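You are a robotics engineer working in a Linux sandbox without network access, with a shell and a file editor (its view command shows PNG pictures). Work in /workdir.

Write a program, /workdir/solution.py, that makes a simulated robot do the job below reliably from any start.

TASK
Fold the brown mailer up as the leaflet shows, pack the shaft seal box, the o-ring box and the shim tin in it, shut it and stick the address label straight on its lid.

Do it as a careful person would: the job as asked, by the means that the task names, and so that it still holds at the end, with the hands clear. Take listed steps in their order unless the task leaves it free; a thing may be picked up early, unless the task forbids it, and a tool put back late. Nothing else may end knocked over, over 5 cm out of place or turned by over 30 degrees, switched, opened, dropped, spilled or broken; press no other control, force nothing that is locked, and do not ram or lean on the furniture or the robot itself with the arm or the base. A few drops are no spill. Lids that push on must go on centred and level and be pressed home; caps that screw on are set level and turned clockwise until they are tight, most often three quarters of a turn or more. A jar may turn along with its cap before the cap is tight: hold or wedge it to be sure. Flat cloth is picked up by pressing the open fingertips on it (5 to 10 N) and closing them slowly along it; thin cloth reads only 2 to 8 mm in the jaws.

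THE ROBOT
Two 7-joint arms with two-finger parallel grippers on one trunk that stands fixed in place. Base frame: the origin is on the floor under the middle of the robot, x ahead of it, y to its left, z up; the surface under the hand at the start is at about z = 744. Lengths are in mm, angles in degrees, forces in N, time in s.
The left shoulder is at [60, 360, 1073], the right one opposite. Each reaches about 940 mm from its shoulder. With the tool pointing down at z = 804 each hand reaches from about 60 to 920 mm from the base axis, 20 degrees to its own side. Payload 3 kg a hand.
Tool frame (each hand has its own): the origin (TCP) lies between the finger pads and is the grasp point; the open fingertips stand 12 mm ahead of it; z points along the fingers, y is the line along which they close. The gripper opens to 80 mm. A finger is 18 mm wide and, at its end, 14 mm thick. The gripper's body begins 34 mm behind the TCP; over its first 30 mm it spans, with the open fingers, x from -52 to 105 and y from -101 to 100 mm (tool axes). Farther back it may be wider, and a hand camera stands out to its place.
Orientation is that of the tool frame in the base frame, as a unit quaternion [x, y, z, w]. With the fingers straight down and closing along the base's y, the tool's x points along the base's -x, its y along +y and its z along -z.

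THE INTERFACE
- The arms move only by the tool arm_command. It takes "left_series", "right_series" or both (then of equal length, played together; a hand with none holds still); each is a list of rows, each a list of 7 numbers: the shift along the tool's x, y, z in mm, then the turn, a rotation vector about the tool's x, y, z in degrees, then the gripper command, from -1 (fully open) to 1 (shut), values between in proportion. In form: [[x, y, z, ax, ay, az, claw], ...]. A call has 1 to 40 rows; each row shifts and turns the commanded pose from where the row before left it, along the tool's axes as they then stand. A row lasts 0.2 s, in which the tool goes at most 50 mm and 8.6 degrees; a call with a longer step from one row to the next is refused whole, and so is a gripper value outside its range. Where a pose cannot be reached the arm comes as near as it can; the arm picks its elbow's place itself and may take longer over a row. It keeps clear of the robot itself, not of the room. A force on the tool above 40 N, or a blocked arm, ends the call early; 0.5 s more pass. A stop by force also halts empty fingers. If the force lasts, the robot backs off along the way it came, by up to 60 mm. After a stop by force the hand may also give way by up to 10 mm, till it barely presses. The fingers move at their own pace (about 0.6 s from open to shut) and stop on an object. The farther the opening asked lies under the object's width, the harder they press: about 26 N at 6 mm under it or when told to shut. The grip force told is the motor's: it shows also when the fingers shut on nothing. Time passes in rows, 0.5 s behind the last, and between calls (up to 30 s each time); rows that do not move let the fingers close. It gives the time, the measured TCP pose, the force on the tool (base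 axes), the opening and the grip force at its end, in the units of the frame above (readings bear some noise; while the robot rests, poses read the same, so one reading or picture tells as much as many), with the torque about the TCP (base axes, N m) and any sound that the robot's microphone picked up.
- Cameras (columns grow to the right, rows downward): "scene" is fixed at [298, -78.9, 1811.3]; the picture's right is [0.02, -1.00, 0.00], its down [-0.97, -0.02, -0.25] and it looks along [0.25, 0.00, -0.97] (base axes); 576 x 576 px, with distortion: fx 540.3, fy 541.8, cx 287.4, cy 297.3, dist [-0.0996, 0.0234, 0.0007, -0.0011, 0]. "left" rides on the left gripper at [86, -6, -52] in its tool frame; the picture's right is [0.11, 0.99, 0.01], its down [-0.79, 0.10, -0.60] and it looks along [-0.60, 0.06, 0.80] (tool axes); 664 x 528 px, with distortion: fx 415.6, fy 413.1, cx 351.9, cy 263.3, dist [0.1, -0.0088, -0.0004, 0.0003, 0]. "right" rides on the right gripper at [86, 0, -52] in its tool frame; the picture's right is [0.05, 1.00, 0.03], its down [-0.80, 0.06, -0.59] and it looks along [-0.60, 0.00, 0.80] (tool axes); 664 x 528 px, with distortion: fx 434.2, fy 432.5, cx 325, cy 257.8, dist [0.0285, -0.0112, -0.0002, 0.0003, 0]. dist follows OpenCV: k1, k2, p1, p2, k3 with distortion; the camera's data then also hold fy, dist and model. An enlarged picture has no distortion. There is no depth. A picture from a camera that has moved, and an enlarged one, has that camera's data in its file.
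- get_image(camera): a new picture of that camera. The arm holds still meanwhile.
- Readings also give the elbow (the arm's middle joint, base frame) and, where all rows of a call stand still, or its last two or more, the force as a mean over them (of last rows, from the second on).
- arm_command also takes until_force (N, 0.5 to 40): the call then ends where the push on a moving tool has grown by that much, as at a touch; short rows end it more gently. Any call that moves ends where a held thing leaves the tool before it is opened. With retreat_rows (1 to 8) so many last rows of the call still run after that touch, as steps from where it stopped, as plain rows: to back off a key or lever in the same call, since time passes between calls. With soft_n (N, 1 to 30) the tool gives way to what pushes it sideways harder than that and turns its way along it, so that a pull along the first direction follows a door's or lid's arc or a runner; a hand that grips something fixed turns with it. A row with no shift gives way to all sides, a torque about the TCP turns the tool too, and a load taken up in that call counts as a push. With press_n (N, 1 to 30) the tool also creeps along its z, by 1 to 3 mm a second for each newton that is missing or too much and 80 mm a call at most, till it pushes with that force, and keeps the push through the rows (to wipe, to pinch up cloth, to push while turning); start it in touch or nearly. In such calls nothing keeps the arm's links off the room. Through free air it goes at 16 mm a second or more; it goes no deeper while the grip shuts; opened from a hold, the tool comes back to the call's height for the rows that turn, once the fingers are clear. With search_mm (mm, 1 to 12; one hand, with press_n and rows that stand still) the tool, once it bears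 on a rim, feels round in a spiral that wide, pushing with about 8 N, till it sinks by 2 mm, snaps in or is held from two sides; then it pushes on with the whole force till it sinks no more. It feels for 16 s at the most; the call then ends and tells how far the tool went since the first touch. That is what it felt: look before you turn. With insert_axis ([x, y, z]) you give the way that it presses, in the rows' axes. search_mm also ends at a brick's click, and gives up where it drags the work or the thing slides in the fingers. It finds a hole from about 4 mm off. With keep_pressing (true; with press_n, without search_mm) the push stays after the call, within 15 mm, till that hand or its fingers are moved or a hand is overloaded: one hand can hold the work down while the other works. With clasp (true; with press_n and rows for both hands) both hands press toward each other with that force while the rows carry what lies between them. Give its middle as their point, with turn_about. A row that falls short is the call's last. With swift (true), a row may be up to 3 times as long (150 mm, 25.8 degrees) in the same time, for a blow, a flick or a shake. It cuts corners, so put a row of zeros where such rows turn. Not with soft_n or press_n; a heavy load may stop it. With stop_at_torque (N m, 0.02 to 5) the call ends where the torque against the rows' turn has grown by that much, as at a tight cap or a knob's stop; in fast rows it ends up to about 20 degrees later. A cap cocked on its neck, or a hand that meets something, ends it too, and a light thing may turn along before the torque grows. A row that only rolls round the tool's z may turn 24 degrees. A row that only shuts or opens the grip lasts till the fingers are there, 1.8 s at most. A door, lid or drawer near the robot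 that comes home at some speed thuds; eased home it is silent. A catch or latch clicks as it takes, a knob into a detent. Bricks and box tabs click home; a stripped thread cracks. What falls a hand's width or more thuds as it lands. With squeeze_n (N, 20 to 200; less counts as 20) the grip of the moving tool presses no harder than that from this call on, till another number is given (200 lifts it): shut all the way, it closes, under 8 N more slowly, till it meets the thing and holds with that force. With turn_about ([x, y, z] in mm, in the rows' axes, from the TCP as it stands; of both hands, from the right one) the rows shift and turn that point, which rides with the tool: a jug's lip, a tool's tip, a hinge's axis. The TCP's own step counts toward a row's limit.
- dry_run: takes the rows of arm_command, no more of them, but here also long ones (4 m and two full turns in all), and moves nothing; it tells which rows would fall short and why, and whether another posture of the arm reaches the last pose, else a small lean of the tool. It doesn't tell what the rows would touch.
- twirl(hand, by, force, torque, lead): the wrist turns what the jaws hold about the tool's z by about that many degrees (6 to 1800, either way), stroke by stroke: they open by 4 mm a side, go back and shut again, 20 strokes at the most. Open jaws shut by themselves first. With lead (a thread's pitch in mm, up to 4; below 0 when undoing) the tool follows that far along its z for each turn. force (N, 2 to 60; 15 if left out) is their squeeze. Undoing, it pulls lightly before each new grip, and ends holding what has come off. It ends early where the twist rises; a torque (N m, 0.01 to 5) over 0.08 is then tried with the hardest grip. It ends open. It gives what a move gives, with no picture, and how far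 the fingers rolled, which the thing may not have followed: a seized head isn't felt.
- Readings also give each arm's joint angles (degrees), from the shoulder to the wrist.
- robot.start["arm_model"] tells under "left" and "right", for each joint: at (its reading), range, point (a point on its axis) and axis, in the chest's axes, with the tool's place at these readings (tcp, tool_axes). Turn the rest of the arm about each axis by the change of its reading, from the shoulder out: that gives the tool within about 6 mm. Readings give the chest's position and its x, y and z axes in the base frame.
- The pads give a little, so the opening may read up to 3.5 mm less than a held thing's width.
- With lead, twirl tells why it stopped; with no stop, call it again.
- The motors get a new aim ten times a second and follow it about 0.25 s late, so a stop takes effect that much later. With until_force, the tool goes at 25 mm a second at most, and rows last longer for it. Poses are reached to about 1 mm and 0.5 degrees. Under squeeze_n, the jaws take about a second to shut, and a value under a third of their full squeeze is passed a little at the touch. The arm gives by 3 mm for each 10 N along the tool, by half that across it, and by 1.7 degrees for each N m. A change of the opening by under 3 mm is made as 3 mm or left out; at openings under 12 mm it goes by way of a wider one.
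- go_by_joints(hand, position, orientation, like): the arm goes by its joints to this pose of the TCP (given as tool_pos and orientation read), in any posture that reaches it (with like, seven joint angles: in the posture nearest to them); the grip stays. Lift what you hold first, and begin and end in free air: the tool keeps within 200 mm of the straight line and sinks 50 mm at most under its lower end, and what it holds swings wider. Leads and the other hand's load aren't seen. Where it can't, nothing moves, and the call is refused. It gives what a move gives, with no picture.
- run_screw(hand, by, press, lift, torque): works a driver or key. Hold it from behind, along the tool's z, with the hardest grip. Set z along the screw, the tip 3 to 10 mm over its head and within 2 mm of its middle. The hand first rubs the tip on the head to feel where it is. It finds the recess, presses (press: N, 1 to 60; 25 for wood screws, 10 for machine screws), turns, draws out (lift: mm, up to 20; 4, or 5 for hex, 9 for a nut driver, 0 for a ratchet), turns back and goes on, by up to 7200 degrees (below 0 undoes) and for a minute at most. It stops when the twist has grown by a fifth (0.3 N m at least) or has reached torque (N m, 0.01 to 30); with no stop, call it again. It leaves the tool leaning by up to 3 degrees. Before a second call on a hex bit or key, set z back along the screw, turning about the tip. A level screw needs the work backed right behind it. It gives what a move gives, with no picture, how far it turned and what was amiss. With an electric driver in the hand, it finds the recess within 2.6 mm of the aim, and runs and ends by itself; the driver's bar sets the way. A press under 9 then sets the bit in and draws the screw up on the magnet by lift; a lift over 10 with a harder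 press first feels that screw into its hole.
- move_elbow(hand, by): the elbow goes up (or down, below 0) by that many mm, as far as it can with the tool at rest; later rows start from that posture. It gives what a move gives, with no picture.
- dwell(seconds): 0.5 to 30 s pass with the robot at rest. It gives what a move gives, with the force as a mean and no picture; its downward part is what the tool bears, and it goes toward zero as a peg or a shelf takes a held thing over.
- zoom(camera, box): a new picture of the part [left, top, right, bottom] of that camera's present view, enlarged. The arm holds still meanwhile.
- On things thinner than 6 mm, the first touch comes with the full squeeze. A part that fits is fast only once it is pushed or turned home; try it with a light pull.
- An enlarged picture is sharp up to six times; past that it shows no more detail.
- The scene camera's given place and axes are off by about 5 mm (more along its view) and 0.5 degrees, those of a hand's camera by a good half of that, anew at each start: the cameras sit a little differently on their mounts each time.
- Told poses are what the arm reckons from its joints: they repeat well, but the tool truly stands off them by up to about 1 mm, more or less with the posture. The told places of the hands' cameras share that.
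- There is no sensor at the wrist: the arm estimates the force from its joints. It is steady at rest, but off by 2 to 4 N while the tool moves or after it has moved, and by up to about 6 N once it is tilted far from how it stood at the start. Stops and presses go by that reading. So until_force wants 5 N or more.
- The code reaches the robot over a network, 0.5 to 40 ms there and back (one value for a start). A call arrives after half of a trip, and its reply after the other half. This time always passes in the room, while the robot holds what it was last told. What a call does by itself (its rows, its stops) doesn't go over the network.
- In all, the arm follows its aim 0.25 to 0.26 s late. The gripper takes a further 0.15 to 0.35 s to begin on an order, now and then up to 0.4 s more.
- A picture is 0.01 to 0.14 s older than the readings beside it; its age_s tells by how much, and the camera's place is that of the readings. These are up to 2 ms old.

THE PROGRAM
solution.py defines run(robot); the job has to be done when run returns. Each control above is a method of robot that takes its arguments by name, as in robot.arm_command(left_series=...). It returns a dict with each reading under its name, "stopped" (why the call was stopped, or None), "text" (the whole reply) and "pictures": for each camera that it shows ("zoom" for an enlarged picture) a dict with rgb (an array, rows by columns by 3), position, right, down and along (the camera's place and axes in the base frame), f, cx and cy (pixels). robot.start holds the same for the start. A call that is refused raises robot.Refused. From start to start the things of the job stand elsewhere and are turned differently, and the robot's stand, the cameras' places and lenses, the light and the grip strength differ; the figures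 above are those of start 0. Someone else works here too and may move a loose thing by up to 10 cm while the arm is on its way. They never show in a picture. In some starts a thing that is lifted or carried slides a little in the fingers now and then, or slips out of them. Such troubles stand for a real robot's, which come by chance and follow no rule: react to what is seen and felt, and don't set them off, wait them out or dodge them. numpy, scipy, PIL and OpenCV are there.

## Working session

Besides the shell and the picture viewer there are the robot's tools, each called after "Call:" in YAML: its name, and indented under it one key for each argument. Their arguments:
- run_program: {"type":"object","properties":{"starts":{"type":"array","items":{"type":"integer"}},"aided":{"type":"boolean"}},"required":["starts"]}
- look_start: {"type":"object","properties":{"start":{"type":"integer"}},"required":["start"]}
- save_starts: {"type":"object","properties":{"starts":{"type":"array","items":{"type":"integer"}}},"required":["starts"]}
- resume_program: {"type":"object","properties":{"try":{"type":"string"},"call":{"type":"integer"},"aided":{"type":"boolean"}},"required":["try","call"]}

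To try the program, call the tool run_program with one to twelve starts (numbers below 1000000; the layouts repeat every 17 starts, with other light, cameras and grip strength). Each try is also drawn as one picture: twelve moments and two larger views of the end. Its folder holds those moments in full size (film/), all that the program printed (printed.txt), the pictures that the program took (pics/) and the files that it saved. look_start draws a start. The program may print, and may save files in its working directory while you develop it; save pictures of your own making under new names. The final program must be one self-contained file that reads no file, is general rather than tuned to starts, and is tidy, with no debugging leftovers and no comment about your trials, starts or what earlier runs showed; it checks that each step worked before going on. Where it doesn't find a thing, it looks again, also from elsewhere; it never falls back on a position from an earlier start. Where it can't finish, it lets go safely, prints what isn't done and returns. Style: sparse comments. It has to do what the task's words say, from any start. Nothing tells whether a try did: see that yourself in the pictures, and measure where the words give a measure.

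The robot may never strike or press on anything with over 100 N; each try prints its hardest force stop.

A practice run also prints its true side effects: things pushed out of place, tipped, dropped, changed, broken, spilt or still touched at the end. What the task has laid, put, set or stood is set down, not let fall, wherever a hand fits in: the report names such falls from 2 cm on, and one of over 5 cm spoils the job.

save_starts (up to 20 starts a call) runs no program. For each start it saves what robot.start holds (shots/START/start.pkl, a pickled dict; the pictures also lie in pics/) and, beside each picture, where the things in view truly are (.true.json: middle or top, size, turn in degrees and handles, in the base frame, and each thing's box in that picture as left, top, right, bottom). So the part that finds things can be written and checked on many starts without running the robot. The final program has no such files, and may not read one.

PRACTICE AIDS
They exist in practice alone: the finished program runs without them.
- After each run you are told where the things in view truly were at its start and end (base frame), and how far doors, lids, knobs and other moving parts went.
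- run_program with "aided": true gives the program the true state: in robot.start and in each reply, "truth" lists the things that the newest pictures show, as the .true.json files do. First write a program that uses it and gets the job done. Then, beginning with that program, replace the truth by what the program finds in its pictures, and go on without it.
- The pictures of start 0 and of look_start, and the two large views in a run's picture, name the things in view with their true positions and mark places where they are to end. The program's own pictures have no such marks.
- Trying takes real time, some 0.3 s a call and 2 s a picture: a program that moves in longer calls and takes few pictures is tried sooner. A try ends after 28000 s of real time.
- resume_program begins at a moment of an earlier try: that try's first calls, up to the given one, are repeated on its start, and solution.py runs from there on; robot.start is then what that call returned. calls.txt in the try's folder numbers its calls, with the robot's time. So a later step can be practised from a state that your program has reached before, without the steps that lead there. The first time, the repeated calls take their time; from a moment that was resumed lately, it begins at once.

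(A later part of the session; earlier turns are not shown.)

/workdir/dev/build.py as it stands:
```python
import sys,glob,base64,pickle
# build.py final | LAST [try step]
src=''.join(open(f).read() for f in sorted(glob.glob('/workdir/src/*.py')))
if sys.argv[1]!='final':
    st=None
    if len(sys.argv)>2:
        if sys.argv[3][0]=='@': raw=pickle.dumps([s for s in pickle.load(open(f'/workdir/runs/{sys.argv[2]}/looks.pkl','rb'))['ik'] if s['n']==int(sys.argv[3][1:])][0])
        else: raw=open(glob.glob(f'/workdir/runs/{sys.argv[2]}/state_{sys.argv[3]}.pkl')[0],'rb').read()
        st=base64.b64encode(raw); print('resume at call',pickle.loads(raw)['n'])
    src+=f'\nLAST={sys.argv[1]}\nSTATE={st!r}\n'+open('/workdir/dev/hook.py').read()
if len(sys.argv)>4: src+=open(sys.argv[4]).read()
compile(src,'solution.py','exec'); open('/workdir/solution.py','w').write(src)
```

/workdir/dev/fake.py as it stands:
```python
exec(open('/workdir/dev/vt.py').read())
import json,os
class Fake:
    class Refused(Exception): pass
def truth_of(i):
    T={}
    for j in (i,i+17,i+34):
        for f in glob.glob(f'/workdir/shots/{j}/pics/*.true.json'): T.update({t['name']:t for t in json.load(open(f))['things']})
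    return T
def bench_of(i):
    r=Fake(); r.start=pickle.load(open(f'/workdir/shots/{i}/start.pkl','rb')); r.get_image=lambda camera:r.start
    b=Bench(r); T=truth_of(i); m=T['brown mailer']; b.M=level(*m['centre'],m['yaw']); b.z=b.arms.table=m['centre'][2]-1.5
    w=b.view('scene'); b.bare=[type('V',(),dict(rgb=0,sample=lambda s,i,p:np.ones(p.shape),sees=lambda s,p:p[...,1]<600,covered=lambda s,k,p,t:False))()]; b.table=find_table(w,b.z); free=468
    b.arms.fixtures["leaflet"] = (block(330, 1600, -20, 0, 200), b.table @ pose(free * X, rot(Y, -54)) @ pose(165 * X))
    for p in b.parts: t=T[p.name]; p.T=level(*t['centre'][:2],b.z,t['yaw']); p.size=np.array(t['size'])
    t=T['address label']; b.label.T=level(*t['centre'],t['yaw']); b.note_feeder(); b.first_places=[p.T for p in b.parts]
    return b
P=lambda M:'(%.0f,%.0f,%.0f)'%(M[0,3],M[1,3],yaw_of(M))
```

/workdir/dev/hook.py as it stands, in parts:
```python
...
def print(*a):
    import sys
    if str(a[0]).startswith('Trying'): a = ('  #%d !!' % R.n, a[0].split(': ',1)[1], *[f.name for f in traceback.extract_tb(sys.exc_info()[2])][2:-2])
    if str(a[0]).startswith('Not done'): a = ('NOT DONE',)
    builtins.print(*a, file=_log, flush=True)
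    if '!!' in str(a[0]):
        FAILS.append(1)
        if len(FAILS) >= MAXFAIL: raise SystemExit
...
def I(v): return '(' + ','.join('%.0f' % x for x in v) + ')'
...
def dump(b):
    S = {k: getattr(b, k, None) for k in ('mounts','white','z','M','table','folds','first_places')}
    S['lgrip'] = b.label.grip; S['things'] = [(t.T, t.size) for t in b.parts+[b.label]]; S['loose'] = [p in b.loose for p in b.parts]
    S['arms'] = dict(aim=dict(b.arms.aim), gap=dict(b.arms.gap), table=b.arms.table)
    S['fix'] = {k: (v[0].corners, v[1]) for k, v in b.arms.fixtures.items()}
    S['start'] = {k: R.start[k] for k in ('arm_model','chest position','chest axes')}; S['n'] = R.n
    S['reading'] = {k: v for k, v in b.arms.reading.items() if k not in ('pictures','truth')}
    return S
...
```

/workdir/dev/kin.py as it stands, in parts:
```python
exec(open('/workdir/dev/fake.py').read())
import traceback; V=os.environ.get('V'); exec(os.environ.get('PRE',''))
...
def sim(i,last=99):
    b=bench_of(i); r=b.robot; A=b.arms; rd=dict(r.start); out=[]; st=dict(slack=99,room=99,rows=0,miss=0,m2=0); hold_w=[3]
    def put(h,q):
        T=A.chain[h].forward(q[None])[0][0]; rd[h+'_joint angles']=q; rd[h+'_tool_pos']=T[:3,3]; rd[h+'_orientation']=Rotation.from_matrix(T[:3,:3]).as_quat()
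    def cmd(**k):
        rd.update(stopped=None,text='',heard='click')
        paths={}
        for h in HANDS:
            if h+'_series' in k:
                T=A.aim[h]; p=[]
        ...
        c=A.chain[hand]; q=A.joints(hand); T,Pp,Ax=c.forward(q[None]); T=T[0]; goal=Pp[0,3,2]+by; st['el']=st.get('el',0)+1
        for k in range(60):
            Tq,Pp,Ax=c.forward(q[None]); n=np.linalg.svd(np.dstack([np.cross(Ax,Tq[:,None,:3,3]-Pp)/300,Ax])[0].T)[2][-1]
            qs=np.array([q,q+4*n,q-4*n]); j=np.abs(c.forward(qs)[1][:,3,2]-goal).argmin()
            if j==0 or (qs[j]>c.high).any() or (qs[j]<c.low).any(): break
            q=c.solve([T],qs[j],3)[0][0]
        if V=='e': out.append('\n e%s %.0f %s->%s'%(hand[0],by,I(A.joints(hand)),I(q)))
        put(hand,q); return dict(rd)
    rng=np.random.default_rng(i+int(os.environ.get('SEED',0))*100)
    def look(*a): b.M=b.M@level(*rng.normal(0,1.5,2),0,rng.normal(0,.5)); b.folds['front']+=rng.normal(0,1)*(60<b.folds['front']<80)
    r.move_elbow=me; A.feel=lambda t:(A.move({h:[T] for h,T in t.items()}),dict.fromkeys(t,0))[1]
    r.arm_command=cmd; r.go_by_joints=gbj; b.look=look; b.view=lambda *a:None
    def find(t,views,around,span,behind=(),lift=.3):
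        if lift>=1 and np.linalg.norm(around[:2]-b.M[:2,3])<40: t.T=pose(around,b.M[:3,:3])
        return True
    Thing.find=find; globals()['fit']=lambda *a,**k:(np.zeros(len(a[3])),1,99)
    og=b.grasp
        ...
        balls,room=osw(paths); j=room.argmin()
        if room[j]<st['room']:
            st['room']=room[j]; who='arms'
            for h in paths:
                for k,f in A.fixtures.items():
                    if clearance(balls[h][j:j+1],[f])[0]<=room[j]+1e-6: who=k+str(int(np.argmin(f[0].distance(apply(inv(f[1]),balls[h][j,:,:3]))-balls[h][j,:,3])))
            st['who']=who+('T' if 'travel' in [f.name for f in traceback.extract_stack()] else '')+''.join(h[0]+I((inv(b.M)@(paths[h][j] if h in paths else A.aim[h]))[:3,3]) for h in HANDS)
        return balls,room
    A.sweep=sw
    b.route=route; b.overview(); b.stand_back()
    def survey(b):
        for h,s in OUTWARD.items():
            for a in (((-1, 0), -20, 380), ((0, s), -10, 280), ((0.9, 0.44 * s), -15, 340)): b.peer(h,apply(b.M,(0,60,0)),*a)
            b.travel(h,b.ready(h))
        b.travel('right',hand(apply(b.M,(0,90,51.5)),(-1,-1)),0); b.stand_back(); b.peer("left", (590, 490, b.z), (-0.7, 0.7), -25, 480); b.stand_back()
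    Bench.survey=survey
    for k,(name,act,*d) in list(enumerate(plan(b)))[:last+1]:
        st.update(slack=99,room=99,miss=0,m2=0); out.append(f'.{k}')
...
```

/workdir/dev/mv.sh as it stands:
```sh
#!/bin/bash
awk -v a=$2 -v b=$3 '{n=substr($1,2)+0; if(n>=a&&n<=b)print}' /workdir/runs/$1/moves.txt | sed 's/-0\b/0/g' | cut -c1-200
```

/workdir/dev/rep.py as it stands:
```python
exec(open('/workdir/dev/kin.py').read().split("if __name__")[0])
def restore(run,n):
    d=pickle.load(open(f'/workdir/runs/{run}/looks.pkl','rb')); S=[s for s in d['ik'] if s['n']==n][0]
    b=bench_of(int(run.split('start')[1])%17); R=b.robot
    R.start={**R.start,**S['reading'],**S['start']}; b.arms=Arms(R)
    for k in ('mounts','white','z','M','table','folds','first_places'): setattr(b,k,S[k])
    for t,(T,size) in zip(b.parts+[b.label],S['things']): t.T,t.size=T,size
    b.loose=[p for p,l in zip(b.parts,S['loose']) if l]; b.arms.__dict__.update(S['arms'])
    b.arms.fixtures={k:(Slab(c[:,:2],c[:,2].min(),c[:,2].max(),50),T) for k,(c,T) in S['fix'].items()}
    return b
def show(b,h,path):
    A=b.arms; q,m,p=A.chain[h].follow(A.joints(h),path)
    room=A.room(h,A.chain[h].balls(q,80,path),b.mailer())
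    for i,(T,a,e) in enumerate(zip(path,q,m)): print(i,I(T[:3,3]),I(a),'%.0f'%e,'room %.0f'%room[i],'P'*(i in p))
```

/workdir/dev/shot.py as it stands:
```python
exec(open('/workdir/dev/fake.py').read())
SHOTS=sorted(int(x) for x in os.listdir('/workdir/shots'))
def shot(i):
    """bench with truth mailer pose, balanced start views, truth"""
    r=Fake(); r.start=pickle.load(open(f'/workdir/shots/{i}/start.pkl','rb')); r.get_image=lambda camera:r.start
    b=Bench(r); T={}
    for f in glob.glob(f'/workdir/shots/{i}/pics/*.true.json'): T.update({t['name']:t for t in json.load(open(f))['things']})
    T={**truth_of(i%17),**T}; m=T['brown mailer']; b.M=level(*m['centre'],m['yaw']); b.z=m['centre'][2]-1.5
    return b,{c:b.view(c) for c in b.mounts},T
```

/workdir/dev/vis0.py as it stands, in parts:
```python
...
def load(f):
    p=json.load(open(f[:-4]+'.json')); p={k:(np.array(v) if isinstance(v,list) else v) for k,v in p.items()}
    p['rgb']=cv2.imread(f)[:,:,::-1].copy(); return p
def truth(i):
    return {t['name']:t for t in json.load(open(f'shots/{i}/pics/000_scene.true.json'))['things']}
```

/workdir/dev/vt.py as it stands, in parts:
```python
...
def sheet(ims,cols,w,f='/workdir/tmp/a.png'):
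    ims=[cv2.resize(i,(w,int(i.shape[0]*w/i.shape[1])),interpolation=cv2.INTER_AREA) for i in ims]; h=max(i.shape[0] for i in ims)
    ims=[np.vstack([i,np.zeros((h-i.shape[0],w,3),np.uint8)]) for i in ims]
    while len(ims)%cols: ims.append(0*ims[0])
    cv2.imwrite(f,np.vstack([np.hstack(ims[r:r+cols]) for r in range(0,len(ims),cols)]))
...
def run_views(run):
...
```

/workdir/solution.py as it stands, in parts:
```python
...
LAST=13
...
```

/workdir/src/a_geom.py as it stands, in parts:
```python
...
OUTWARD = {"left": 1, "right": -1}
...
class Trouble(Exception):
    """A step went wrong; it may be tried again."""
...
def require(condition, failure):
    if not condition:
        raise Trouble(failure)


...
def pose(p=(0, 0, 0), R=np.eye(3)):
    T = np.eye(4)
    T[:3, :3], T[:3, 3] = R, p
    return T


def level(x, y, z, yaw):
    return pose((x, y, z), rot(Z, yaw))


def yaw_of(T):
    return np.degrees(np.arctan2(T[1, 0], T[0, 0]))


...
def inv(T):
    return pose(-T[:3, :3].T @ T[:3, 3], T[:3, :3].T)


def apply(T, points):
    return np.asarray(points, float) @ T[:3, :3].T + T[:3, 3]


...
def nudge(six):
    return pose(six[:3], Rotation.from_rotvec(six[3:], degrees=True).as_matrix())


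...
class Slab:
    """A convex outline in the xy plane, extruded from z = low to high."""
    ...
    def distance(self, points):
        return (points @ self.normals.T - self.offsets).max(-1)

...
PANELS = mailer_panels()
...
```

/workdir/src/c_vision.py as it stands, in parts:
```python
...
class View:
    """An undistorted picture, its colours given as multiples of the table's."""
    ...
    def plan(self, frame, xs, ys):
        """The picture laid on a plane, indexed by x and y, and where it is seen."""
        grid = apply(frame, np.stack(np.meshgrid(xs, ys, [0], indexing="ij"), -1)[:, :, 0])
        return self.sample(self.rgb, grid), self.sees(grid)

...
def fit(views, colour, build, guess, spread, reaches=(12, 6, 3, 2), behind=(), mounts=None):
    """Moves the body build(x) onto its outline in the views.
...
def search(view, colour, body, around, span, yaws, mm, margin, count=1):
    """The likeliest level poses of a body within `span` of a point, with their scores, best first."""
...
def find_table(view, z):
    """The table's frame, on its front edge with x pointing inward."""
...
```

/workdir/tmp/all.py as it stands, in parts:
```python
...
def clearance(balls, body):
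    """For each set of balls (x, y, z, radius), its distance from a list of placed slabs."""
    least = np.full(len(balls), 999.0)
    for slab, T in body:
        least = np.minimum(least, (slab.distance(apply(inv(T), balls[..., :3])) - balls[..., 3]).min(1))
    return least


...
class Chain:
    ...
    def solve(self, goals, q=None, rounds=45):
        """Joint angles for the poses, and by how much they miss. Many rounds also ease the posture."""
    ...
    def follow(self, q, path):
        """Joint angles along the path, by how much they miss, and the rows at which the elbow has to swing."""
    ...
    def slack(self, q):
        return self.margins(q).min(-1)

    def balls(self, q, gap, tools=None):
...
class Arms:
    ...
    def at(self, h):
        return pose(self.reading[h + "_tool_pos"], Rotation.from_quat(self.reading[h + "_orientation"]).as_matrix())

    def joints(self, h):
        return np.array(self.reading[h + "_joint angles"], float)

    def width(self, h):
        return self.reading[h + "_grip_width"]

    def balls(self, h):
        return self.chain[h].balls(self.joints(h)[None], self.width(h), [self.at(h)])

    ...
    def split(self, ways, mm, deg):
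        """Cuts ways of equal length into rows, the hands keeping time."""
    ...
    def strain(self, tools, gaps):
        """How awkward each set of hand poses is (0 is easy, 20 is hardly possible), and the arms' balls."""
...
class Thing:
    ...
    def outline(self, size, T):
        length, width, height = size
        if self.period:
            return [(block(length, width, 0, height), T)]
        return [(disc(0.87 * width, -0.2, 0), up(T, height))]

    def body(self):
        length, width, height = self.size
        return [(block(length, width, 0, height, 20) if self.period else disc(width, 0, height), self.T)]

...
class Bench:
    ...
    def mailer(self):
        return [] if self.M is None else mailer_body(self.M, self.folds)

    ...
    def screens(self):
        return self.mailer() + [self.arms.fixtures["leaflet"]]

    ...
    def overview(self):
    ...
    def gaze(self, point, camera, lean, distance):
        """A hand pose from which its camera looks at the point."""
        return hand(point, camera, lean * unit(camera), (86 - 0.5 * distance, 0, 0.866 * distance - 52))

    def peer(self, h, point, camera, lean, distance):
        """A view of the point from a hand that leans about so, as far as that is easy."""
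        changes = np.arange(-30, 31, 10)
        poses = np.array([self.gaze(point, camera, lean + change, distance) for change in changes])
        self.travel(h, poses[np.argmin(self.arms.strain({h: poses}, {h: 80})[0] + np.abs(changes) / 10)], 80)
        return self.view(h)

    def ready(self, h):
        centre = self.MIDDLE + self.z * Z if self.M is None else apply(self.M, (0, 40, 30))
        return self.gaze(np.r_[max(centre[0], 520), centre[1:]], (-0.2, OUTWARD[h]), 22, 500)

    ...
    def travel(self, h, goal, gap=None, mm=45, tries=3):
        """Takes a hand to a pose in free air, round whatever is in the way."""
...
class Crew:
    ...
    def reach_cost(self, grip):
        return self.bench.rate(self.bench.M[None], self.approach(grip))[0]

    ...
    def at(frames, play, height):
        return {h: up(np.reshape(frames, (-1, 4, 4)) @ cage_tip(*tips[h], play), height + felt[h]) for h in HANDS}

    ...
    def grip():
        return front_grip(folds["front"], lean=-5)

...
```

```bash
cd /workdir && dev/ed <<'EOF'
@@@
    """How far the table reaches to the leaflet's foot: the nearest long step to a lighter shade, the blank aside."""
===
    """How deep the table is free ahead of the leaflet, whose foot is the nearest long step to a lighter shade."""
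@@@
(depth < nearest + 30))] - 25
===
(depth < nearest + 30))] - 28
EOF
cat > tmp/t6.py <<'EOF'
exec(open('/workdir/dev/shot.py').read())
ims=[]
def cands(th,v,around,span,behind,lift=.3):
    top=th.size[2]*Z; o=[]
    for score,guess in search(v,th.colour,th.outline(th.size,pose(-top)),around+top,span,np.arange(0,th.period or 1,10),2,8 if th.period else 4,5):
        x,share,count=fit([v],th.colour,lambda x:th.outline(x[4:],level(*x[:4])),np.r_[guess[:3]-top,guess[3],th.usual],np.r_[9,9,lift,15,th.spread],(8,5,3,2),behind)
        o.append((score,share,count,x))
    return o
if __name__=='__main__':
  for run in sorted(glob.glob('/workdir/runs/0[89]*')):
    name=run.split('/')[-1]
    try: L,d=run_views(name); S=d['ik'][0]
    except Exception: continue
    if d['views'][0]['camera']!='scene' or S['n']>100 or not d['views'][0].get('truth'): continue
    v=L[d['views'][0]['n']]; v.C=v.told@nudge(S['mounts']['scene']); v.rgb*=d['views'][0]['white']/S['white']['scene']
    b=bench_of(0); b.M=S['M']; b.z=S['z']; c,T=S['fix']['leaflet']; b.arms.fixtures['leaflet']=(Slab(c[:,:2],c[:,2].min(),c[:,2].max(),50),T)
    for th,z in [(p,0) for p in b.parts]+[(b.label,75)]:
        t=v.truth.get(th.name) or truth_of(int(name.split('start')[1])%17)[th.name]
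        o=cands(th,v,b.MIDDLE+(b.z+z)*Z,b.SPAN,b.screens())
        good=[np.linalg.norm(x[:2]-t['centre'][:2])<10 for *_,x in o]
        bad=[c for c,g in zip(o,good) if not g and c[0]>.1 and c[1]>.45 and c[2]>25]
        if not good[0] or o[0][1]<.76 or bad:
            print(name,th.name,*['%s%.2f/%.2f/%d'%('*'*int(g),*c[:3]) for c,g in zip(o,good) if g or c[1]>.4])
            for c in bad+[c for c,g in zip(o,good) if g][:1]: ims.append(np.clip(v.plan(pose(c[3][:3]+th.size[2]*Z),np.arange(-70,70,1.),np.arange(-70,70,1.))[0]*140,0,255).astype(np.uint8)[...,::-1])
  sheet(ims[:40],10,130)
EOF
OMP_NUM_THREADS=1 python3 tmp/t6.py
```

```text
080_start0 address label *0.72/1.00/96 0.37/0.55/96
080_start1 shim tin *0.31/1.00/36 0.24/0.42/36
080_start1 address label *0.80/1.00/96 0.48/0.57/96 0.35/0.55/66
080_start2 address label *0.66/1.00/96 0.36/0.56/96
080_start3 shim tin 0.32/0.42/36 0.30/0.47/36 *0.29/1.00/36
080_start3 address label *0.92/1.00/96 0.48/0.57/96 0.40/0.67/64
080_start4 address label *0.97/1.00/96 0.47/0.56/96
080_start8 shim tin *0.39/1.00/36 0.32/0.47/36 0.32/0.44/36
080_start8 address label *0.66/1.00/96 0.42/0.56/96 0.28/0.61/67 0.27/0.55/69
082_start0 address label *0.72/1.00/96 0.37/0.56/96
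082_start2 address label *0.66/1.00/96 0.36/0.56/96
082_start3 shaft seal box *0.87/0.99/76 0.17/0.46/80
082_start3 shim tin 0.32/0.42/36 0.30/0.47/36 *0.29/1.00/36
082_start3 address label *0.91/1.00/96 0.48/0.57/96 0.40/0.69/64
082_start4 address label *0.97/1.00/96 0.45/0.56/96
082_start5 shim tin *0.39/1.00/36 0.30/0.47/36
082_start5 address label *0.81/1.00/96 0.43/0.57/96 0.34/0.52/69
082_start6 shim tin *0.41/1.00/36 0.21/0.50/36
082_start6 address label *0.90/1.00/96 0.51/0.56/96 0.43/0.55/73
082_start7 shim tin *0.28/1.00/36 0.28/0.42/36 0.25/0.47/36
082_start7 address label *0.77/1.00/96 0.42/0.56/96 0.35/0.46/90
082_start9 shim tin 0.41/0.42/36 *0.41/1.00/36
082_start9 address label *0.86/1.00/96 0.40/0.58/96 0.39/0.65/69
083_start10 address label *0.74/1.00/96 0.42/0.56/96 0.39/0.60/53 0.34/0.51/71 0.32/0.60/60
083_start11 address label *0.66/1.00/96 0.38/0.57/96 0.38/0.55/47 0.37/0.68/69
083_start12 shim tin *0.36/1.00/36 0.23/0.47/36 0.23/0.56/36
083_start12 address label *0.66/1.00/96 0.43/0.67/64 0.38/0.56/96
083_start13 shim tin *0.35/1.00/36
083_start13 address label *0.95/1.00/96 0.48/0.57/96 0.47/0.53/64
083_start15 shaft seal box *0.90/1.00/72 0.18/0.47/80
083_start15 address label *0.89/1.00/96 0.46/0.58/96 0.38/0.67/73
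083_start3 shaft seal box *0.87/1.00/74 0.19/0.46/80
083_start3 shim tin 0.31/0.42/36 *0.30/1.00/36 0.30/0.47/36
083_start3 address label *0.92/1.00/96 0.48/0.57/96 0.40/0.65/65
083_start4 address label *0.97/1.00/96 0.46/0.56/96
083_start9 address label *0.86/1.00/96 0.43/0.58/96 0.39/0.65/69
086_start102 address label *0.90/1.00/96 0.46/0.56/96 0.44/0.52/62 0.42/0.70/61
086_start103 address label *0.83/1.00/96 0.45/0.56/96 0.40/0.64/75
086_start104 shim tin *0.33/1.00/36 0.31/0.47/36 0.29/0.47/36
086_start104 address label *0.67/1.00/96 0.38/0.56/96
086_start105 shim tin *0.31/0.72/36 0.25/0.58/36 0.25/0.44/36
086_start107 address label *0.86/1.00/96 0.44/0.55/96
086_start108 address label *0.75/1.00/96 0.44/0.56/96 0.31/0.59/29
086_start109 shim tin *0.32/1.00/36
086_start109 address label *0.84/1.00/96 0.45/0.57/96 0.35/0.41/96
086_start110 address label *0.82/1.00/96 0.48/0.58/96 0.41/0.54/69 0.38/0.61/67
086_start116 shim tin *0.39/1.00/36 0.27/0.47/36 0.25/0.44/36
086_start116 address label *0.64/1.00/96 0.34/0.56/96 0.27/0.68/68
086_start118 address label *0.81/1.00/96 0.45/0.55/96
090_start122 o-ring box *0.75/0.69/78
090_start122 shaft seal box *0.74/0.58/76 0.15/0.46/78
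090_start122 shim tin 0.32/0.42/36 *0.27/1.00/36 0.22/0.47/36
090_start122 address label *0.66/1.00/96 0.41/0.41/41 0.41/0.56/96
090_start123 shim tin 0.31/0.44/36 0.31/0.44/36 *0.30/1.00/36
090_start123 address label *0.70/1.00/96 0.38/0.58/96
090_start125 shim tin *0.40/1.00/36 0.30/0.42/36 0.26/0.47/36
090_start125 address label *0.87/1.00/96 0.50/0.56/96
090_start126 shim tin *0.22/0.47/36 0.14/0.44/36 0.13/0.44/36
090_start126 address label *0.50/0.99/96 0.28/0.56/96
090_start127 shim tin *0.37/1.00/36 0.31/0.47/36 0.31/0.44/36
090_start127 address label *0.74/1.00/96 0.42/0.57/96 0.32/0.45/96 0.31/0.55/73
090_start128 shaft seal box *0.94/1.00/76 0.19/0.46/80
090_start128 shim tin 0.34/0.42/36 *0.33/1.00/36 0.33/0.42/36
090_start128 address label *0.88/1.00/96 0.47/0.58/96 0.38/0.68/71
090_start129 shim tin 0.35/0.47/36 *0.32/1.00/36
090_start129 address label *0.56/1.00/96 0.34/0.56/96
090_start130 shaft seal box *0.85/0.51/72
090_start130 address label *0.75/1.00/96 0.43/0.57/96 0.35/0.56/55 0.32/0.46/96
090_start131 address label *0.69/1.00/96 0.40/0.56/96 0.36/0.57/63
090_start132 address label *0.89/1.00/96 0.49/0.59/58 0.45/0.56/96 0.41/0.55/66
090_start134 address label *0.62/1.00/96 0.36/0.56/96
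090_start135 shim tin *0.32/1.00/36
090_start135 address label *0.69/1.00/96 0.40/0.56/96 0.38/0.57/61
095_start136 address label *0.81/1.00/96 0.41/0.57/96
095_start137 address label *0.77/1.00/96 0.44/0.57/96 0.43/0.47/47
095_start138 address label *0.87/1.00/96 0.50/0.51/84
095_start139 shaft seal box *0.83/0.88/72 0.19/0.47/78
095_start139 shim tin *0.27/0.56/36
095_start139 address label *0.80/1.00/96 0.46/0.54/96 0.42/0.44/62
095_start140 shim tin *0.36/1.00/36 0.34/0.47/36
095_start140 address label *0.75/1.00/96 0.38/0.55/96
095_start141 address label *0.67/1.00/96 0.39/0.57/96
095_start142 address label *0.83/1.00/96 0.49/0.53/96
095_start145 shim tin *0.32/1.00/36 0.30/0.42/36 0.29/0.42/36 0.25/0.47/36
095_start145 address label *0.89/1.00/96 0.43/0.56/96 0.40/0.55/60
095_start148 o-ring box *0.78/1.00/55 0.34/0.65/40
095_start148 shaft seal box *0.96/0.00/0
095_start148 address label *0.82/1.00/96 0.45/0.56/96 0.42/0.45/80
095_start150 address label *0.91/1.00/96 0.51/0.56/96 0.46/0.52/62 0.43/0.62/72 0.41/0.61/66
095_start151 address label *0.79/1.00/96 0.45/0.56/96
095_start152 shim tin *0.32/1.00/36
095_start152 address label *0.61/1.00/96 0.34/0.55/96 0.28/0.76/21
```

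View /workdir/tmp/a.png

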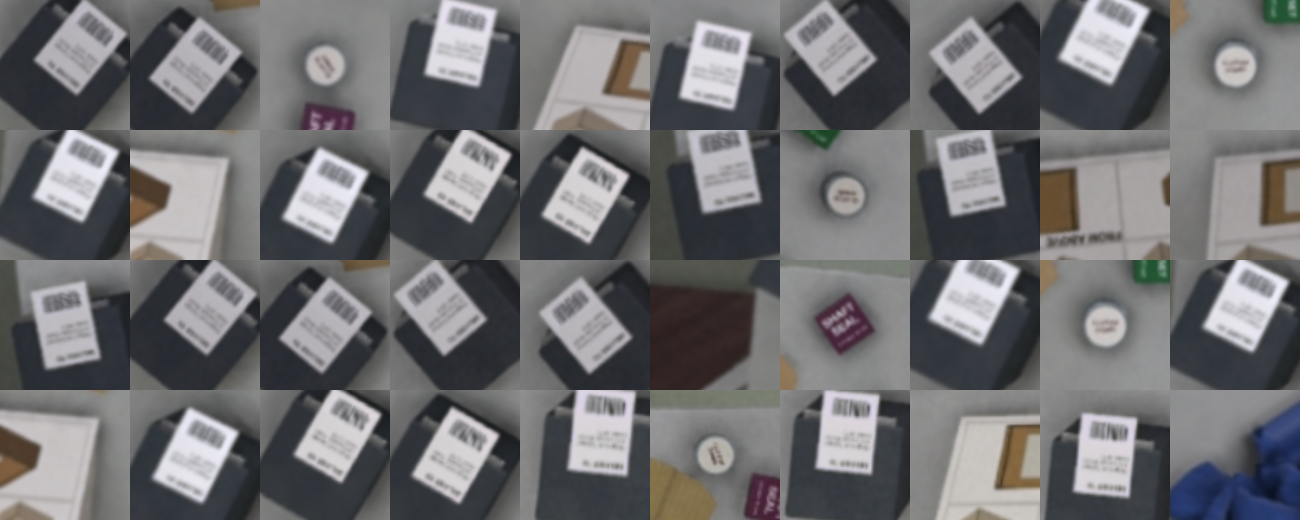

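```bash
cd /workdir && cat > tmp/t7.py <<'EOF'
__name__='x'; exec(open('/workdir/tmp/t6.py').read())
res=[]
for i in SHOTS[int(sys.argv[1])::2]:
    b,V,T=shot(i)
    for c,v in V.items():
        own={t['name']:t for t in json.load(open(f'/workdir/shots/{i}/pics/000_{c}.true.json'))['things']}
        for th in b.parts:
            t=own.get(th.name)
            if not t: continue
            F=pose(t['centre']); 
            if not v.plan(F,np.arange(-45,46,5.),np.arange(-45,46,5.))[1].all(): continue
            z=t['centre'][2]-t['size'][2]/2
            o=cands(th,v,np.r_[t['centre'][:2],z],(170,170),b.mailer())
            good=[np.linalg.norm(x[:2]-t['centre'][:2])<(25 if c=='scene' else 14) for *_,x in o]
            g=max([q for q,k in zip(o,good) if k],key=lambda q:q[1],default=(0,0,0,np.zeros(7))); f=max([q for q,k in zip(o,good) if not k and q[0]>.1 and q[2]>25],key=lambda q:q[1],default=(0,0,0,np.zeros(7)))
            crop=lambda p:np.clip(v.plan(pose(p),np.arange(-50,50,.7),np.arange(-50,50,.7))[0]*140,0,255).astype(np.uint8)[...,::-1]
            res.append((i,c,th.name,g,f,crop(t['centre']),crop(f[3][:3]+17*Z),t['size']))
pickle.dump(res,open('/workdir/tmp/f%s.pkl'%sys.argv[1],'wb'))
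EOF
export OMP_NUM_THREADS=1; time (python3 tmp/t7.py 0 & python3 tmp/t7.py 1; wait); cat > tmp/t8.py <<'EOF'
exec(open('/workdir/dev/vt.py').read())
res=sum((pickle.load(open('/workdir/tmp/f%d.pkl'%k,'rb')) for k in (0,1)),[]); ims=[]
for name in ('o-ring box','shaft seal box','shim tin'):
    for sc in (1,0):
        R=[r for r in res if r[2]==name and (r[1]=='scene')==sc]
        print(name,'scene' if sc else 'hand',len(R),'true',np.round(np.percentile([r[3][1] for r in R],[0,3,10,25]),2).tolist(),'false',np.round(np.percentile([r[4][1] for r in R],[75,90,97,100]),2).tolist(),'width err',np.percentile([r[3][3][5]-r[7][1] for r in R if r[3][1]>.5],[0,10,50,90,100]))
        for r in R:
            if r[3][1]<.65: im=r[5].copy(); cv2.putText(im,'%d%s %.2f'%(r[0],r[1][0],r[3][1]),(2,12),0,.45,(0,255,255),1); ims.append(im)
            if r[4][1]>.55: im=r[6].copy(); cv2.putText(im,'F%d%s %.2f'%(r[0],r[1][0],r[4][1]),(2,12),0,.45,(0,0,255),1); ims.append(im)
print(len(ims)); sheet(ims[:40],10,130)
EOF
python3 tmp/t8.py
```

```text
o-ring box scene 79 true [0.35, 0.7, 0.99, 1.0] false [0.39, 0.41, 0.43, 1.0] width err [-3.8 -2.9 -1.8 -0.3  2.6]
o-ring box hand 103 true [1.0, 1.0, 1.0, 1.0] false [0.43, 0.44, 0.48, 0.57] width err [-3.3 -2.3 -1.1 -0.1  0.5]
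shaft seal box scene 90 true [0.0, 0.22, 0.9, 0.97] false [0.29, 0.31, 0.56, 1.0] width err [-4.1 -2.4 -0.7  0.3  0.8]
shaft seal box hand 77 true [0.79, 1.0, 1.0, 1.0] false [0.33, 0.35, 0.37, 0.38] width err [-2.9 -2.2 -1.  -0.1  3.6]
shim tin scene 78 true [0.0, 0.46, 0.91, 1.0] false [0.28, 0.37, 0.47, 1.0] width err [-3.  -1.8 -1.   0.1  1.5]
shim tin hand 80 true [0.78, 0.98, 1.0, 1.0] false [0.25, 0.28, 0.41, 0.46] width err [-1.8 -1.1 -0.4  0.4  1.2]
19
real	0m53.917s
user	1m44.468s
sys	0m0.611s
```

View /workdir/tmp/a.png

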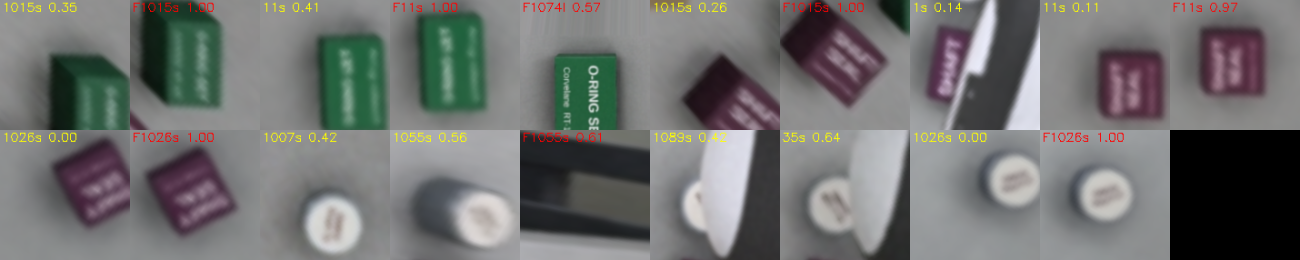

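```bash
cd /workdir && head -22 src/a_geom.py && dev/ed <<'EOF'
@@@
    def find(self, views, around, span, behind=(), lift=0.3):
...
        best = 0.5
===
    def find(self, views, around, span, behind=(), lift=0.3, least=0.6):
        """Looks for it within `span` of a point of the surface that it lies on; the first view leads.

        Tells the share of its outline that is seen, or 0 if that is nowhere above `least`.
        """
        top = self.size[2] * Z
        yaws = np.arange(0, self.period or 1, 10)
        best = 0
@@@
            if score > 0.1 and count > 25 and share > best and (np.abs(x[4:] - self.usual) < 10).all():
===
            if score > 0.1 and count > 25 and share > max(best, least) and (np.abs(x[4:] - self.usual) < 10).all():
@@@
        return best > 0.5
===
        return best
@@@
        for part in self.parts:
            if not part.find([wide], self.MIDDLE + self.z * Z, self.SPAN, self.screens()):
...
            self.hunt(self.label, 75)
===
        for part in self.parts:
            self.hunt(part, 0, self.bare)
        self.hunt(self.label, 75, [wide])
@@@
    def hunt(self, thing, height):
...
        raise Trouble(f"the {thing.name} is not found")
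===
    def tour(self):
        """Views of all of the table, each taken only when it is asked for."""
        for h, x, y in (("left", -120, 300), ("left", 130, 300), ("left", 20, 0), ("right", -20, -320)):
            view = self.peer(h, self.MIDDLE + [x, y, self.z], (-1, OUTWARD[h]), -20, 400)
            self.travel(h, self.ready(h))
            yield view
        yield self.overview()

    def hunt(self, thing, height, views=()):
        """Looks for a thing in these views and then in new ones, until it is clearly seen."""
        middle, best = self.MIDDLE + (self.z + height) * Z, 0
        for view in itertools.chain(views, self.tour()):
            best = thing.find([view], middle, self.SPAN, self.screens(), least=max(best, 0.5)) or best
            if best > 0.75:
                break
        require(best, f"the {thing.name} is not found")
EOF
grep -n "\.find(" src/*.py; grep -h "find" runs/09[05]*/log.txt | grep -E "False" | awk '{print $3,$4,$5}' | sort | uniq -c
```

```text
"""Folds a roll-end mailer from its flat blank, packs three parts in it, shuts it and labels it.

Lengths are in mm and angles in degrees; poses are 4 x 4 matrices. The mailer's frame lies in the
middle of its floor panel, with x to its right, y toward the lid's hinge and z up.
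"""
import re
from contextlib import contextmanager, suppress

import cv2
import numpy as np
from scipy.spatial.transform import Rotation

HANDS = ("left", "right")
OTHER = {"left": "right", "right": "left"}
OUTWARD = {"left": 1, "right": -1}
X, Y, Z = np.eye(3)


class Trouble(Exception):
    """A step went wrong; it may be tried again."""


src/e_bench.py:239:            best = thing.find([view], middle, self.SPAN, self.screens(), least=max(best, 0.5)) or best
src/e_bench.py:360:            if part.find([self.view(h)], was, (170, 170), self.screens()):
src/f_job.py:218:    found = part.find([view], apply(bench.M, 1.5 * Z), (130, 130), lift=1)
src/f_job.py:260:    require(label.find(views, before[:3, 3], (170, 170), lift=3), "the label is not on its feeder")
src/f_job.py:335:    require(label.find(views, top, (120, 120), lift=3), "the label is not seen on the lid")
      3 address label False
      3 o-ring box False
     20 shaft seal box
      3 shim tin False
```

```bash
cd /workdir && dev/ed <<'EOF'
@@@
lift=0.3, least=0.6):
===
lift=0.3, least=0.5):
@@@
import re
from contextlib
===
import itertools
import re
from contextlib
EOF
cat > tmp/t9.py <<'EOF'
exec(open('/workdir/dev/rep.py').read())
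b=bench_of(12); A=b.arms
pic=b.robot.start['pictures']; cover=0
xs,ys=np.arange(300,860,40),np.arange(600,-500,-40)
for k,(h,x,y) in enumerate((("left", -120, 300), ("left", 130, 300), ("left", 20, 0), ("right", -20, -320))):
    changes = np.arange(-30, 31, 10)
    poses = np.array([b.gaze(b.MIDDLE+[x,y,b.z], (-1,OUTWARD[h]), -20 + c, 400) for c in changes])
    cost=A.strain({h: poses}, {h: 80})[0] + np.abs(changes) / 10; T=poses[np.argmin(cost)]; print(I(T[:3,3]),cost.min())
    q,_=A.chain[h].solve([T]); v=View(h,pic[h],np.zeros(6),A.chain[h].balls(q,80,[T])[0]); v.C=T@inv(A.at(h))@v.C
    s=np.all([v.plan(pose([dx,dy,b.z]),xs,ys)[1] for dx in (-30,30) for dy in (-30,30)],0); cover=cover+s*2**k
for x,r in zip(xs[::-1],cover[::-1]): print(x,''.join('%x'%c if c else '.' for c in r))
EOF
OMP_NUM_THREADS=1 python3 tmp/t9.py
```

```text
(455,355,1048) 0.0
(705,355,1048) 0.0
(595,55,1048) 0.0
(555,-275,1048) 0.0
820 ...22222222224444488........
780 ..2222222222444444c888888...
740 ...22222222664444ccc888888..
700 ...2223333664444cccc8888888.
660 ....23333776644ccccc8888888.
620 ....133333776664cccc8888888.
580 ...1113333377444cccc888888..
540 ..111113333154444cccccc88...
500 ..1111113311.444cccccc88....
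460 ...111111111..44cccc888.....
420 ....111111111..4448888......
380 .....111111111144...88......
340 ......1111111...............
300 .......11111................
```

```bash
cd /workdir && dev/ed <<'EOF'
@@@
            lacks = (wanted - room).max() / 4, (miss.max() - 5) / 3, min(8, slack[0]) - slack.min()
===
            lacks = ((wanted - room).max() / 4, 2 * (wanted.clip(max=2) - room).max(), (miss.max() - 5) / 3,
                     min(8, slack[0]) - slack.min())
@@@
partner.reach_cost(grip()) + 16:
===
partner.reach_cost(grip()) + 8:
EOF
python3 - <<'EOF'
s=open('/workdir/dev/kin.py').read()
s=s.replace("""    A.sweep=sw
""","""    A.sweep=sw; och=A.choose
    def ch(h,ways,gap,body):
        way=och(h,ways,gap,body); path=[A.aim[h]]+A.split({h:way},12,4)[h]; q=A.chain[h].follow(A.joints(h),path)[0]; balls=A.chain[h].balls(q,gap,path)
        room=clearance(balls,body); j=room.argmin()
        if room[j]<min(0,room[0]-4,room[-1]-4) or room[j]<-6:
            k=int(np.argmin([clearance(balls[j:j+1],[f])[0] for f in body])); f=body[k]
            out.append('\\n    HIT%.0f(%.0f,%.0f) %s b%d %s%s>%s'%(room[j],room[0],room[-1],(list(PANELS)+['part']*3)[k],np.argmin(f[0].distance(apply(inv(f[1]),balls[j,:,:3]))-balls[j,:,3]),h[0],I((inv(b.M)@path[0])[:3,3]),I((inv(b.M)@path[-1])[:3,3])))
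        return way
    A.choose=ch
""")
s=s.replace("b=bench_of(i); r=b.robot","b=bench_of(i%17,i//17); r=b.robot").replace("rng=np.random.default_rng(i+int(os.environ.get('SEED',0))*100)","rng=np.random.default_rng(i)")
open('/workdir/dev/kin.py','w').write(s)
s=open('/workdir/dev/fake.py').read()
s=s.replace("def bench_of(i):","def bench_of(i,seed=0):").replace("b.table=find_table(w,b.z); free=468\n","""b.table=find_table(w,b.z); free=468
    if seed:
        rng=np.random.default_rng(seed*17+i); run=[r for r in sorted(glob.glob('/workdir/runs/09[05]*')) if int(r.split('start')[1])%17==i and os.path.exists(r+'/state_1.pkl')][0]
        tb=pickle.load(open(run+'/state_1.pkl','rb'))['table']; b.table=level(*tb[:2,3],b.z,yaw_of(tb))@level(rng.normal(0,2),0,0,rng.normal(0,.5))
        free=[470,471,457,470,463,470,455,467,461,462,460,458,458,470,450,457,482][i]+rng.normal(0,3); b.M=b.M@level(*rng.normal(0,1,2),0,rng.normal(0,.3))
""")
open('/workdir/dev/fake.py','w').write(s)
EOF
cat > dev/kall.sh <<'EOF'
#!/bin/bash
# kall.sh FROM TO [LAST]
cd /workdir; export OMP_NUM_THREADS=1
python3 dev/kin.py "range($1,$2,2)" $3 > tmp/k1.txt 2>&1 &
python3 dev/kin.py "range($1+1,$2,2)" $3 > tmp/k2.txt 2>&1; wait; cat tmp/k1.txt tmp/k2.txt | cut -c1-250
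EOF
time dev/kall.sh 17 34
```

```text
17 t722 e32 JJ.0.1a.2.3aa.4.5.6.7.8a.9a.10a.11.12.13
19 t736 e48 J.0.1.2.3aaa.4.5.6.7.8a.9a.10a.11.12.13
21 t783 e60 JJ.0.1.2 c59(410,-50,-90) c61(410,-20,-90) c55(410,-20,-90) c43(380,10,-75) c42(380,10,-75)aa.3a.4.5.6.7.8a.9a.10a.11.12.13
23 t728 e39 JJ.0.1.2a.3aa.4.5.6.7.8a.9a.10a.11.12.13
25 t767 e49 J.0.1 c135(418,14,-74)aa.2 c71(440,100,-90) c139(440,190,-90) c50(440,190,-90).3 c79(530,220,-90)a
    sl rT(48,152,273) z(-2,0) q(20,70,61,34,-46,81,-42) M(533,219,-89) r-2 feeder13l(-69,-66,63)r(214,-10,38) .4.5.6.7.8a
    sl l(-387,-223,124) z(0,0) q(-115,49,94,160,-70,53,-85) M(618,10,-91).9a.10a.11.12.13
27 t740 e38 JJ.0.1.2a.3aa.4a.5.6.7.8a.9a.10a.11.12.13
29 t742 e47 JJ.0.1a.2a.3.4a.5.6.7.8a.9a.10a.11.12.13
31 t724 e33 JJ.0.1a.2.3aa.4.5.6.7.8a.9a.10a.11.12.13
33 t742 e36 JJ.0.1a.2 c102(470,280,-105) c44(500,310,-105).3.4.5.6.7a.8a.9a.10a.11.12.13
18 t764 e40 J.0.1aaa
    sl l(-166,-81,40) z(0,0) q(-84,35,64,161,-87,31,17) M(400,163,-105).2 c26(440,70,-90).3.4.5.6.7.8a.9a.10a.11.12.13
20 t865 e66 JJ.0.1a.2 c41(410,-50,-90) c43(410,-50,-90) c28(440,100,-90)aa
    sl lT(-288,-59,100) z(-2,-1) q(-90,53,92,161,-71,70,10) M(409,9,-90).3.4.5.6.7.8a.9a.10a.11.12.13
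22 t751 e48 JJ.0.1aaa
    sl r(159,-80,40) z(0,0) q(-69,40,68,160,-86,37,-21) M(407,-74,-80).2 c27(440,40,-90) c27(440,40,-90) c27(440,40,-90).3.4.5.6.7.8a.9a.10a.11.12.13
24 t738 e45 JJ.0.1a.2 c49(500,160,-90) c39(500,160,-90).3.4.5.6.7.8a.9a.10a.11.12.13
26 t767 e45 J.0.1a r5 label6l(-164,-83,12)r(159,80,12) .2 c30(440,10,-90) c30(440,10,-90)aa.3.4.5.6.7.8a.9a.10a.11.12.13
28 t722 e32 JJ.0.1.2a.3.4.5.6.7a.8a.9a.10a.11.12.13
30 t729 e29 JJ.0.1a r5 label13l(-160,81,10)r(165,-84,11) .2a.3a.4.5.6.7.8a.9a.10a.11.12.13
32 t724 e45 J.0.1.2 c44(470,130,-90) c44(470,130,-90).3 c45(530,190,-90)a
    sl r(106,21,31) z(-1,5) q(-12,69,61,108,-111,52,116) M(529,191,-89).4.5.6.7.8a.9a.10a
    sl l(-258,-120,123) z(0,0) q(-124,62,93,162,-78,65,-167) M(564,222,-74).11.12.13
real	7m12.573s
user	13m29.493s
sys	0m10.043s
```

```bash
cd /workdir && dev/ed <<'EOF'
@@@
        if not 1 < bench.arms.width(holder) < 14:
            raise Trouble("the mailer's wall is not gripped")
===
        require(1 < bench.arms.width(holder) < 14, "the mailer's wall is not gripped")
@@@
            self.held = bench.M = place
===
            self.held = bench.M = place
            require(bench.arms.width(holder) > 1, "the mailer slipped out")
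@@@
        if abs(arms.width(h) + 1.5 - width) > 5:
            raise Trouble(f"the {part.name} is not gripped")
===
        require(abs(arms.width(h) + 1.5 - width) < 5, f"the {part.name} is not gripped")
@@@
        if share < 0.45:
            raise Trouble("the mailer is not seen as expected")
===
        require(share > 0.45, "the mailer is not seen as expected")
@@@
        if self.M is None:
            raise Trouble("the blank is not found")
===
        require(self.M is not None, "the blank is not found")
@@@
        if room.min() < min(-12, room[0] - 4):
            raise Trouble("an arm has no room to move")
===
        require(room.min() > min(-12, room[0] - 4), "an arm has no room to move")
EOF
grep -n "raise Trouble" src/*.py
cat > tmp/t10.py <<'EOF'
import pickle,glob,numpy as np,collections
W=collections.Counter(); G=[]
for r in sorted(glob.glob('/workdir/runs/09[05]*')):
    d=pickle.load(open(r+'/looks.pkl','rb'))
    for s in d['ik']:
        for h in ('left','right'):
            w=s['reading'][h+'_grip_width']
            if s['arms']['gap'][h]==0 and 2<=s['step']<=7 and w<14: W[round(w*2)/2]+=1
    prev=None
    for s in d['ik']:
        w=s['reading']['left_grip_width']; on=s['arms']['gap']['left']==0 and w>20
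        if on and not prev:
            p=np.array(s['reading']['left_tool_pos'][:2]); k=np.argmin([np.linalg.norm(T[:2,3]-p) for T,_ in s['things'][:3]]); G.append((k,w+1.5-s['things'][k][1][1]))
        prev=on
print(sorted(W.items())); G=np.array(G)
for k in range(3): print(k,np.round(np.sort(G[G[:,0]==k,1]),1)[[0,1,2,-6,-5,-4,-3,-2,-1]])
EOF
python3 tmp/t10.py; for r in 136 139 141 152; do n=$(grep -m1 "not gripped" runs/095_start$r/log.txt | sed 's/.*#\([0-9]*\).*/\1/'); dev/mv.sh 095_start$r $((n-1)) $n | cut -c1-60; done
```

```text
src/a_geom.py:38:        raise Trouble(failure)
src/f_job.py:67:        raise Trouble("the blank does not come to the table's edge")
src/f_job.py:304:    raise Trouble("the label is not in the jaws")
[(0.0, 604), (2.5, 45), (3.0, 2427), (3.5, 7), (9.0, 2), (9.5, 729)]
0 [0.6 0.6 0.6 1.4 1.4 1.5 1.5 1.6 1.7]
1 [0.2 0.3 0.3 2.  2.1 2.1 2.1 2.4 3.2]
2 [0.2 0.5 0.6 1.6 1.6 1.6 1.6 1.6 1.7]
#458  L(-390,-32,8) f(0,0,-1) g67 j43 r(284,-16,310) f(1,1,1
#459  L(-390,-32,8) f(0,0,-1) g0 j43 r(284,-16,310) f(2,1,0)
#549  L(-372,11,9) f(1,1,0) g62 j40 r(285,-20,311) f(2,0,1) 
#550  L(-372,11,9) f(1,1,0) g0 j40 r(285,-20,311) f(2,0,1) g
#499  L(-339,39,10) f(0,0,1) g60 j39 r(284,-16,311) f(-1,0,-
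#500  L(-339,38,10) f(0,0,1) g0 j39 r(284,-16,311) f(-1,0,-2
#53  L(-273,56,7) f(-1,0,1) g65 j41 r(241,-122,311) f(2,1,0)
#54  L(-273,56,8) f(-1,0,1) g0 j41 r(241,-122,311) f(2,1,-1)
```

```bash
cd /workdir && awk 'length>120' src/*.py; OMP_NUM_THREADS=1 python3 dev/kin.py "[38]" 4 && python3 dev/build.py 13 && python3 -c "import ast;ast.parse(open('solution.py').read());print('ok')" && (nohup dev/kall.sh 34 102 > tmp/kall.txt 2>&1 &) ; sed -n '/def survey/,/def note_feeder/p' src/e_bench.py
```

```text
38 t440 e32 JJ.0.1.2 c52(410,-50,-90) c53(410,-20,-90) c45(410,-20,-90) c43(380,10,-75) c52(410,-50,-90).3aaa.4
ok
    def survey(self):
        wide = self.overview()
        self.M = self.search_mailer(wide)
        for h in HANDS:
            if self.M is None:
                self.M = self.search_mailer(self.peer(h, self.MIDDLE + self.z * Z, (0, OUTWARD[h]), -10, 560))
                self.travel(h, self.ready(h))
        require(self.M is not None, "the blank is not found")
        self.balance(wide)
        self.calibrate(wide)
        self.table = find_table(wide, self.z)
        foot = self.table @ pose(free_depth(wide, self.table) * X, rot(Y, -54))
        self.arms.fixtures["leaflet"] = (block(330, 1600, -20, 0, 200), foot @ pose(165 * X))
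        self.bare = [wide, self.peer("left", (590, 490, self.z), (-0.7, 0.7), -25, 480)]
        self.stand_back()
        for part in self.parts:
            self.hunt(part, 0, self.bare)
        self.hunt(self.label, 75, [wide])
        ends = [wide.plan(self.label.T, np.arange(-40, 41, 5), way * np.arange(55, 90, 5))[0] for way in (1, -1)]
        if np.median(ends[0]) > np.median(ends[1]):
            self.label.T = self.label.T @ level(0, 0, 0, 180)
        self.note_feeder()
        self.first_places = [part.T for part in self.parts]

    def note_feeder(self):
```

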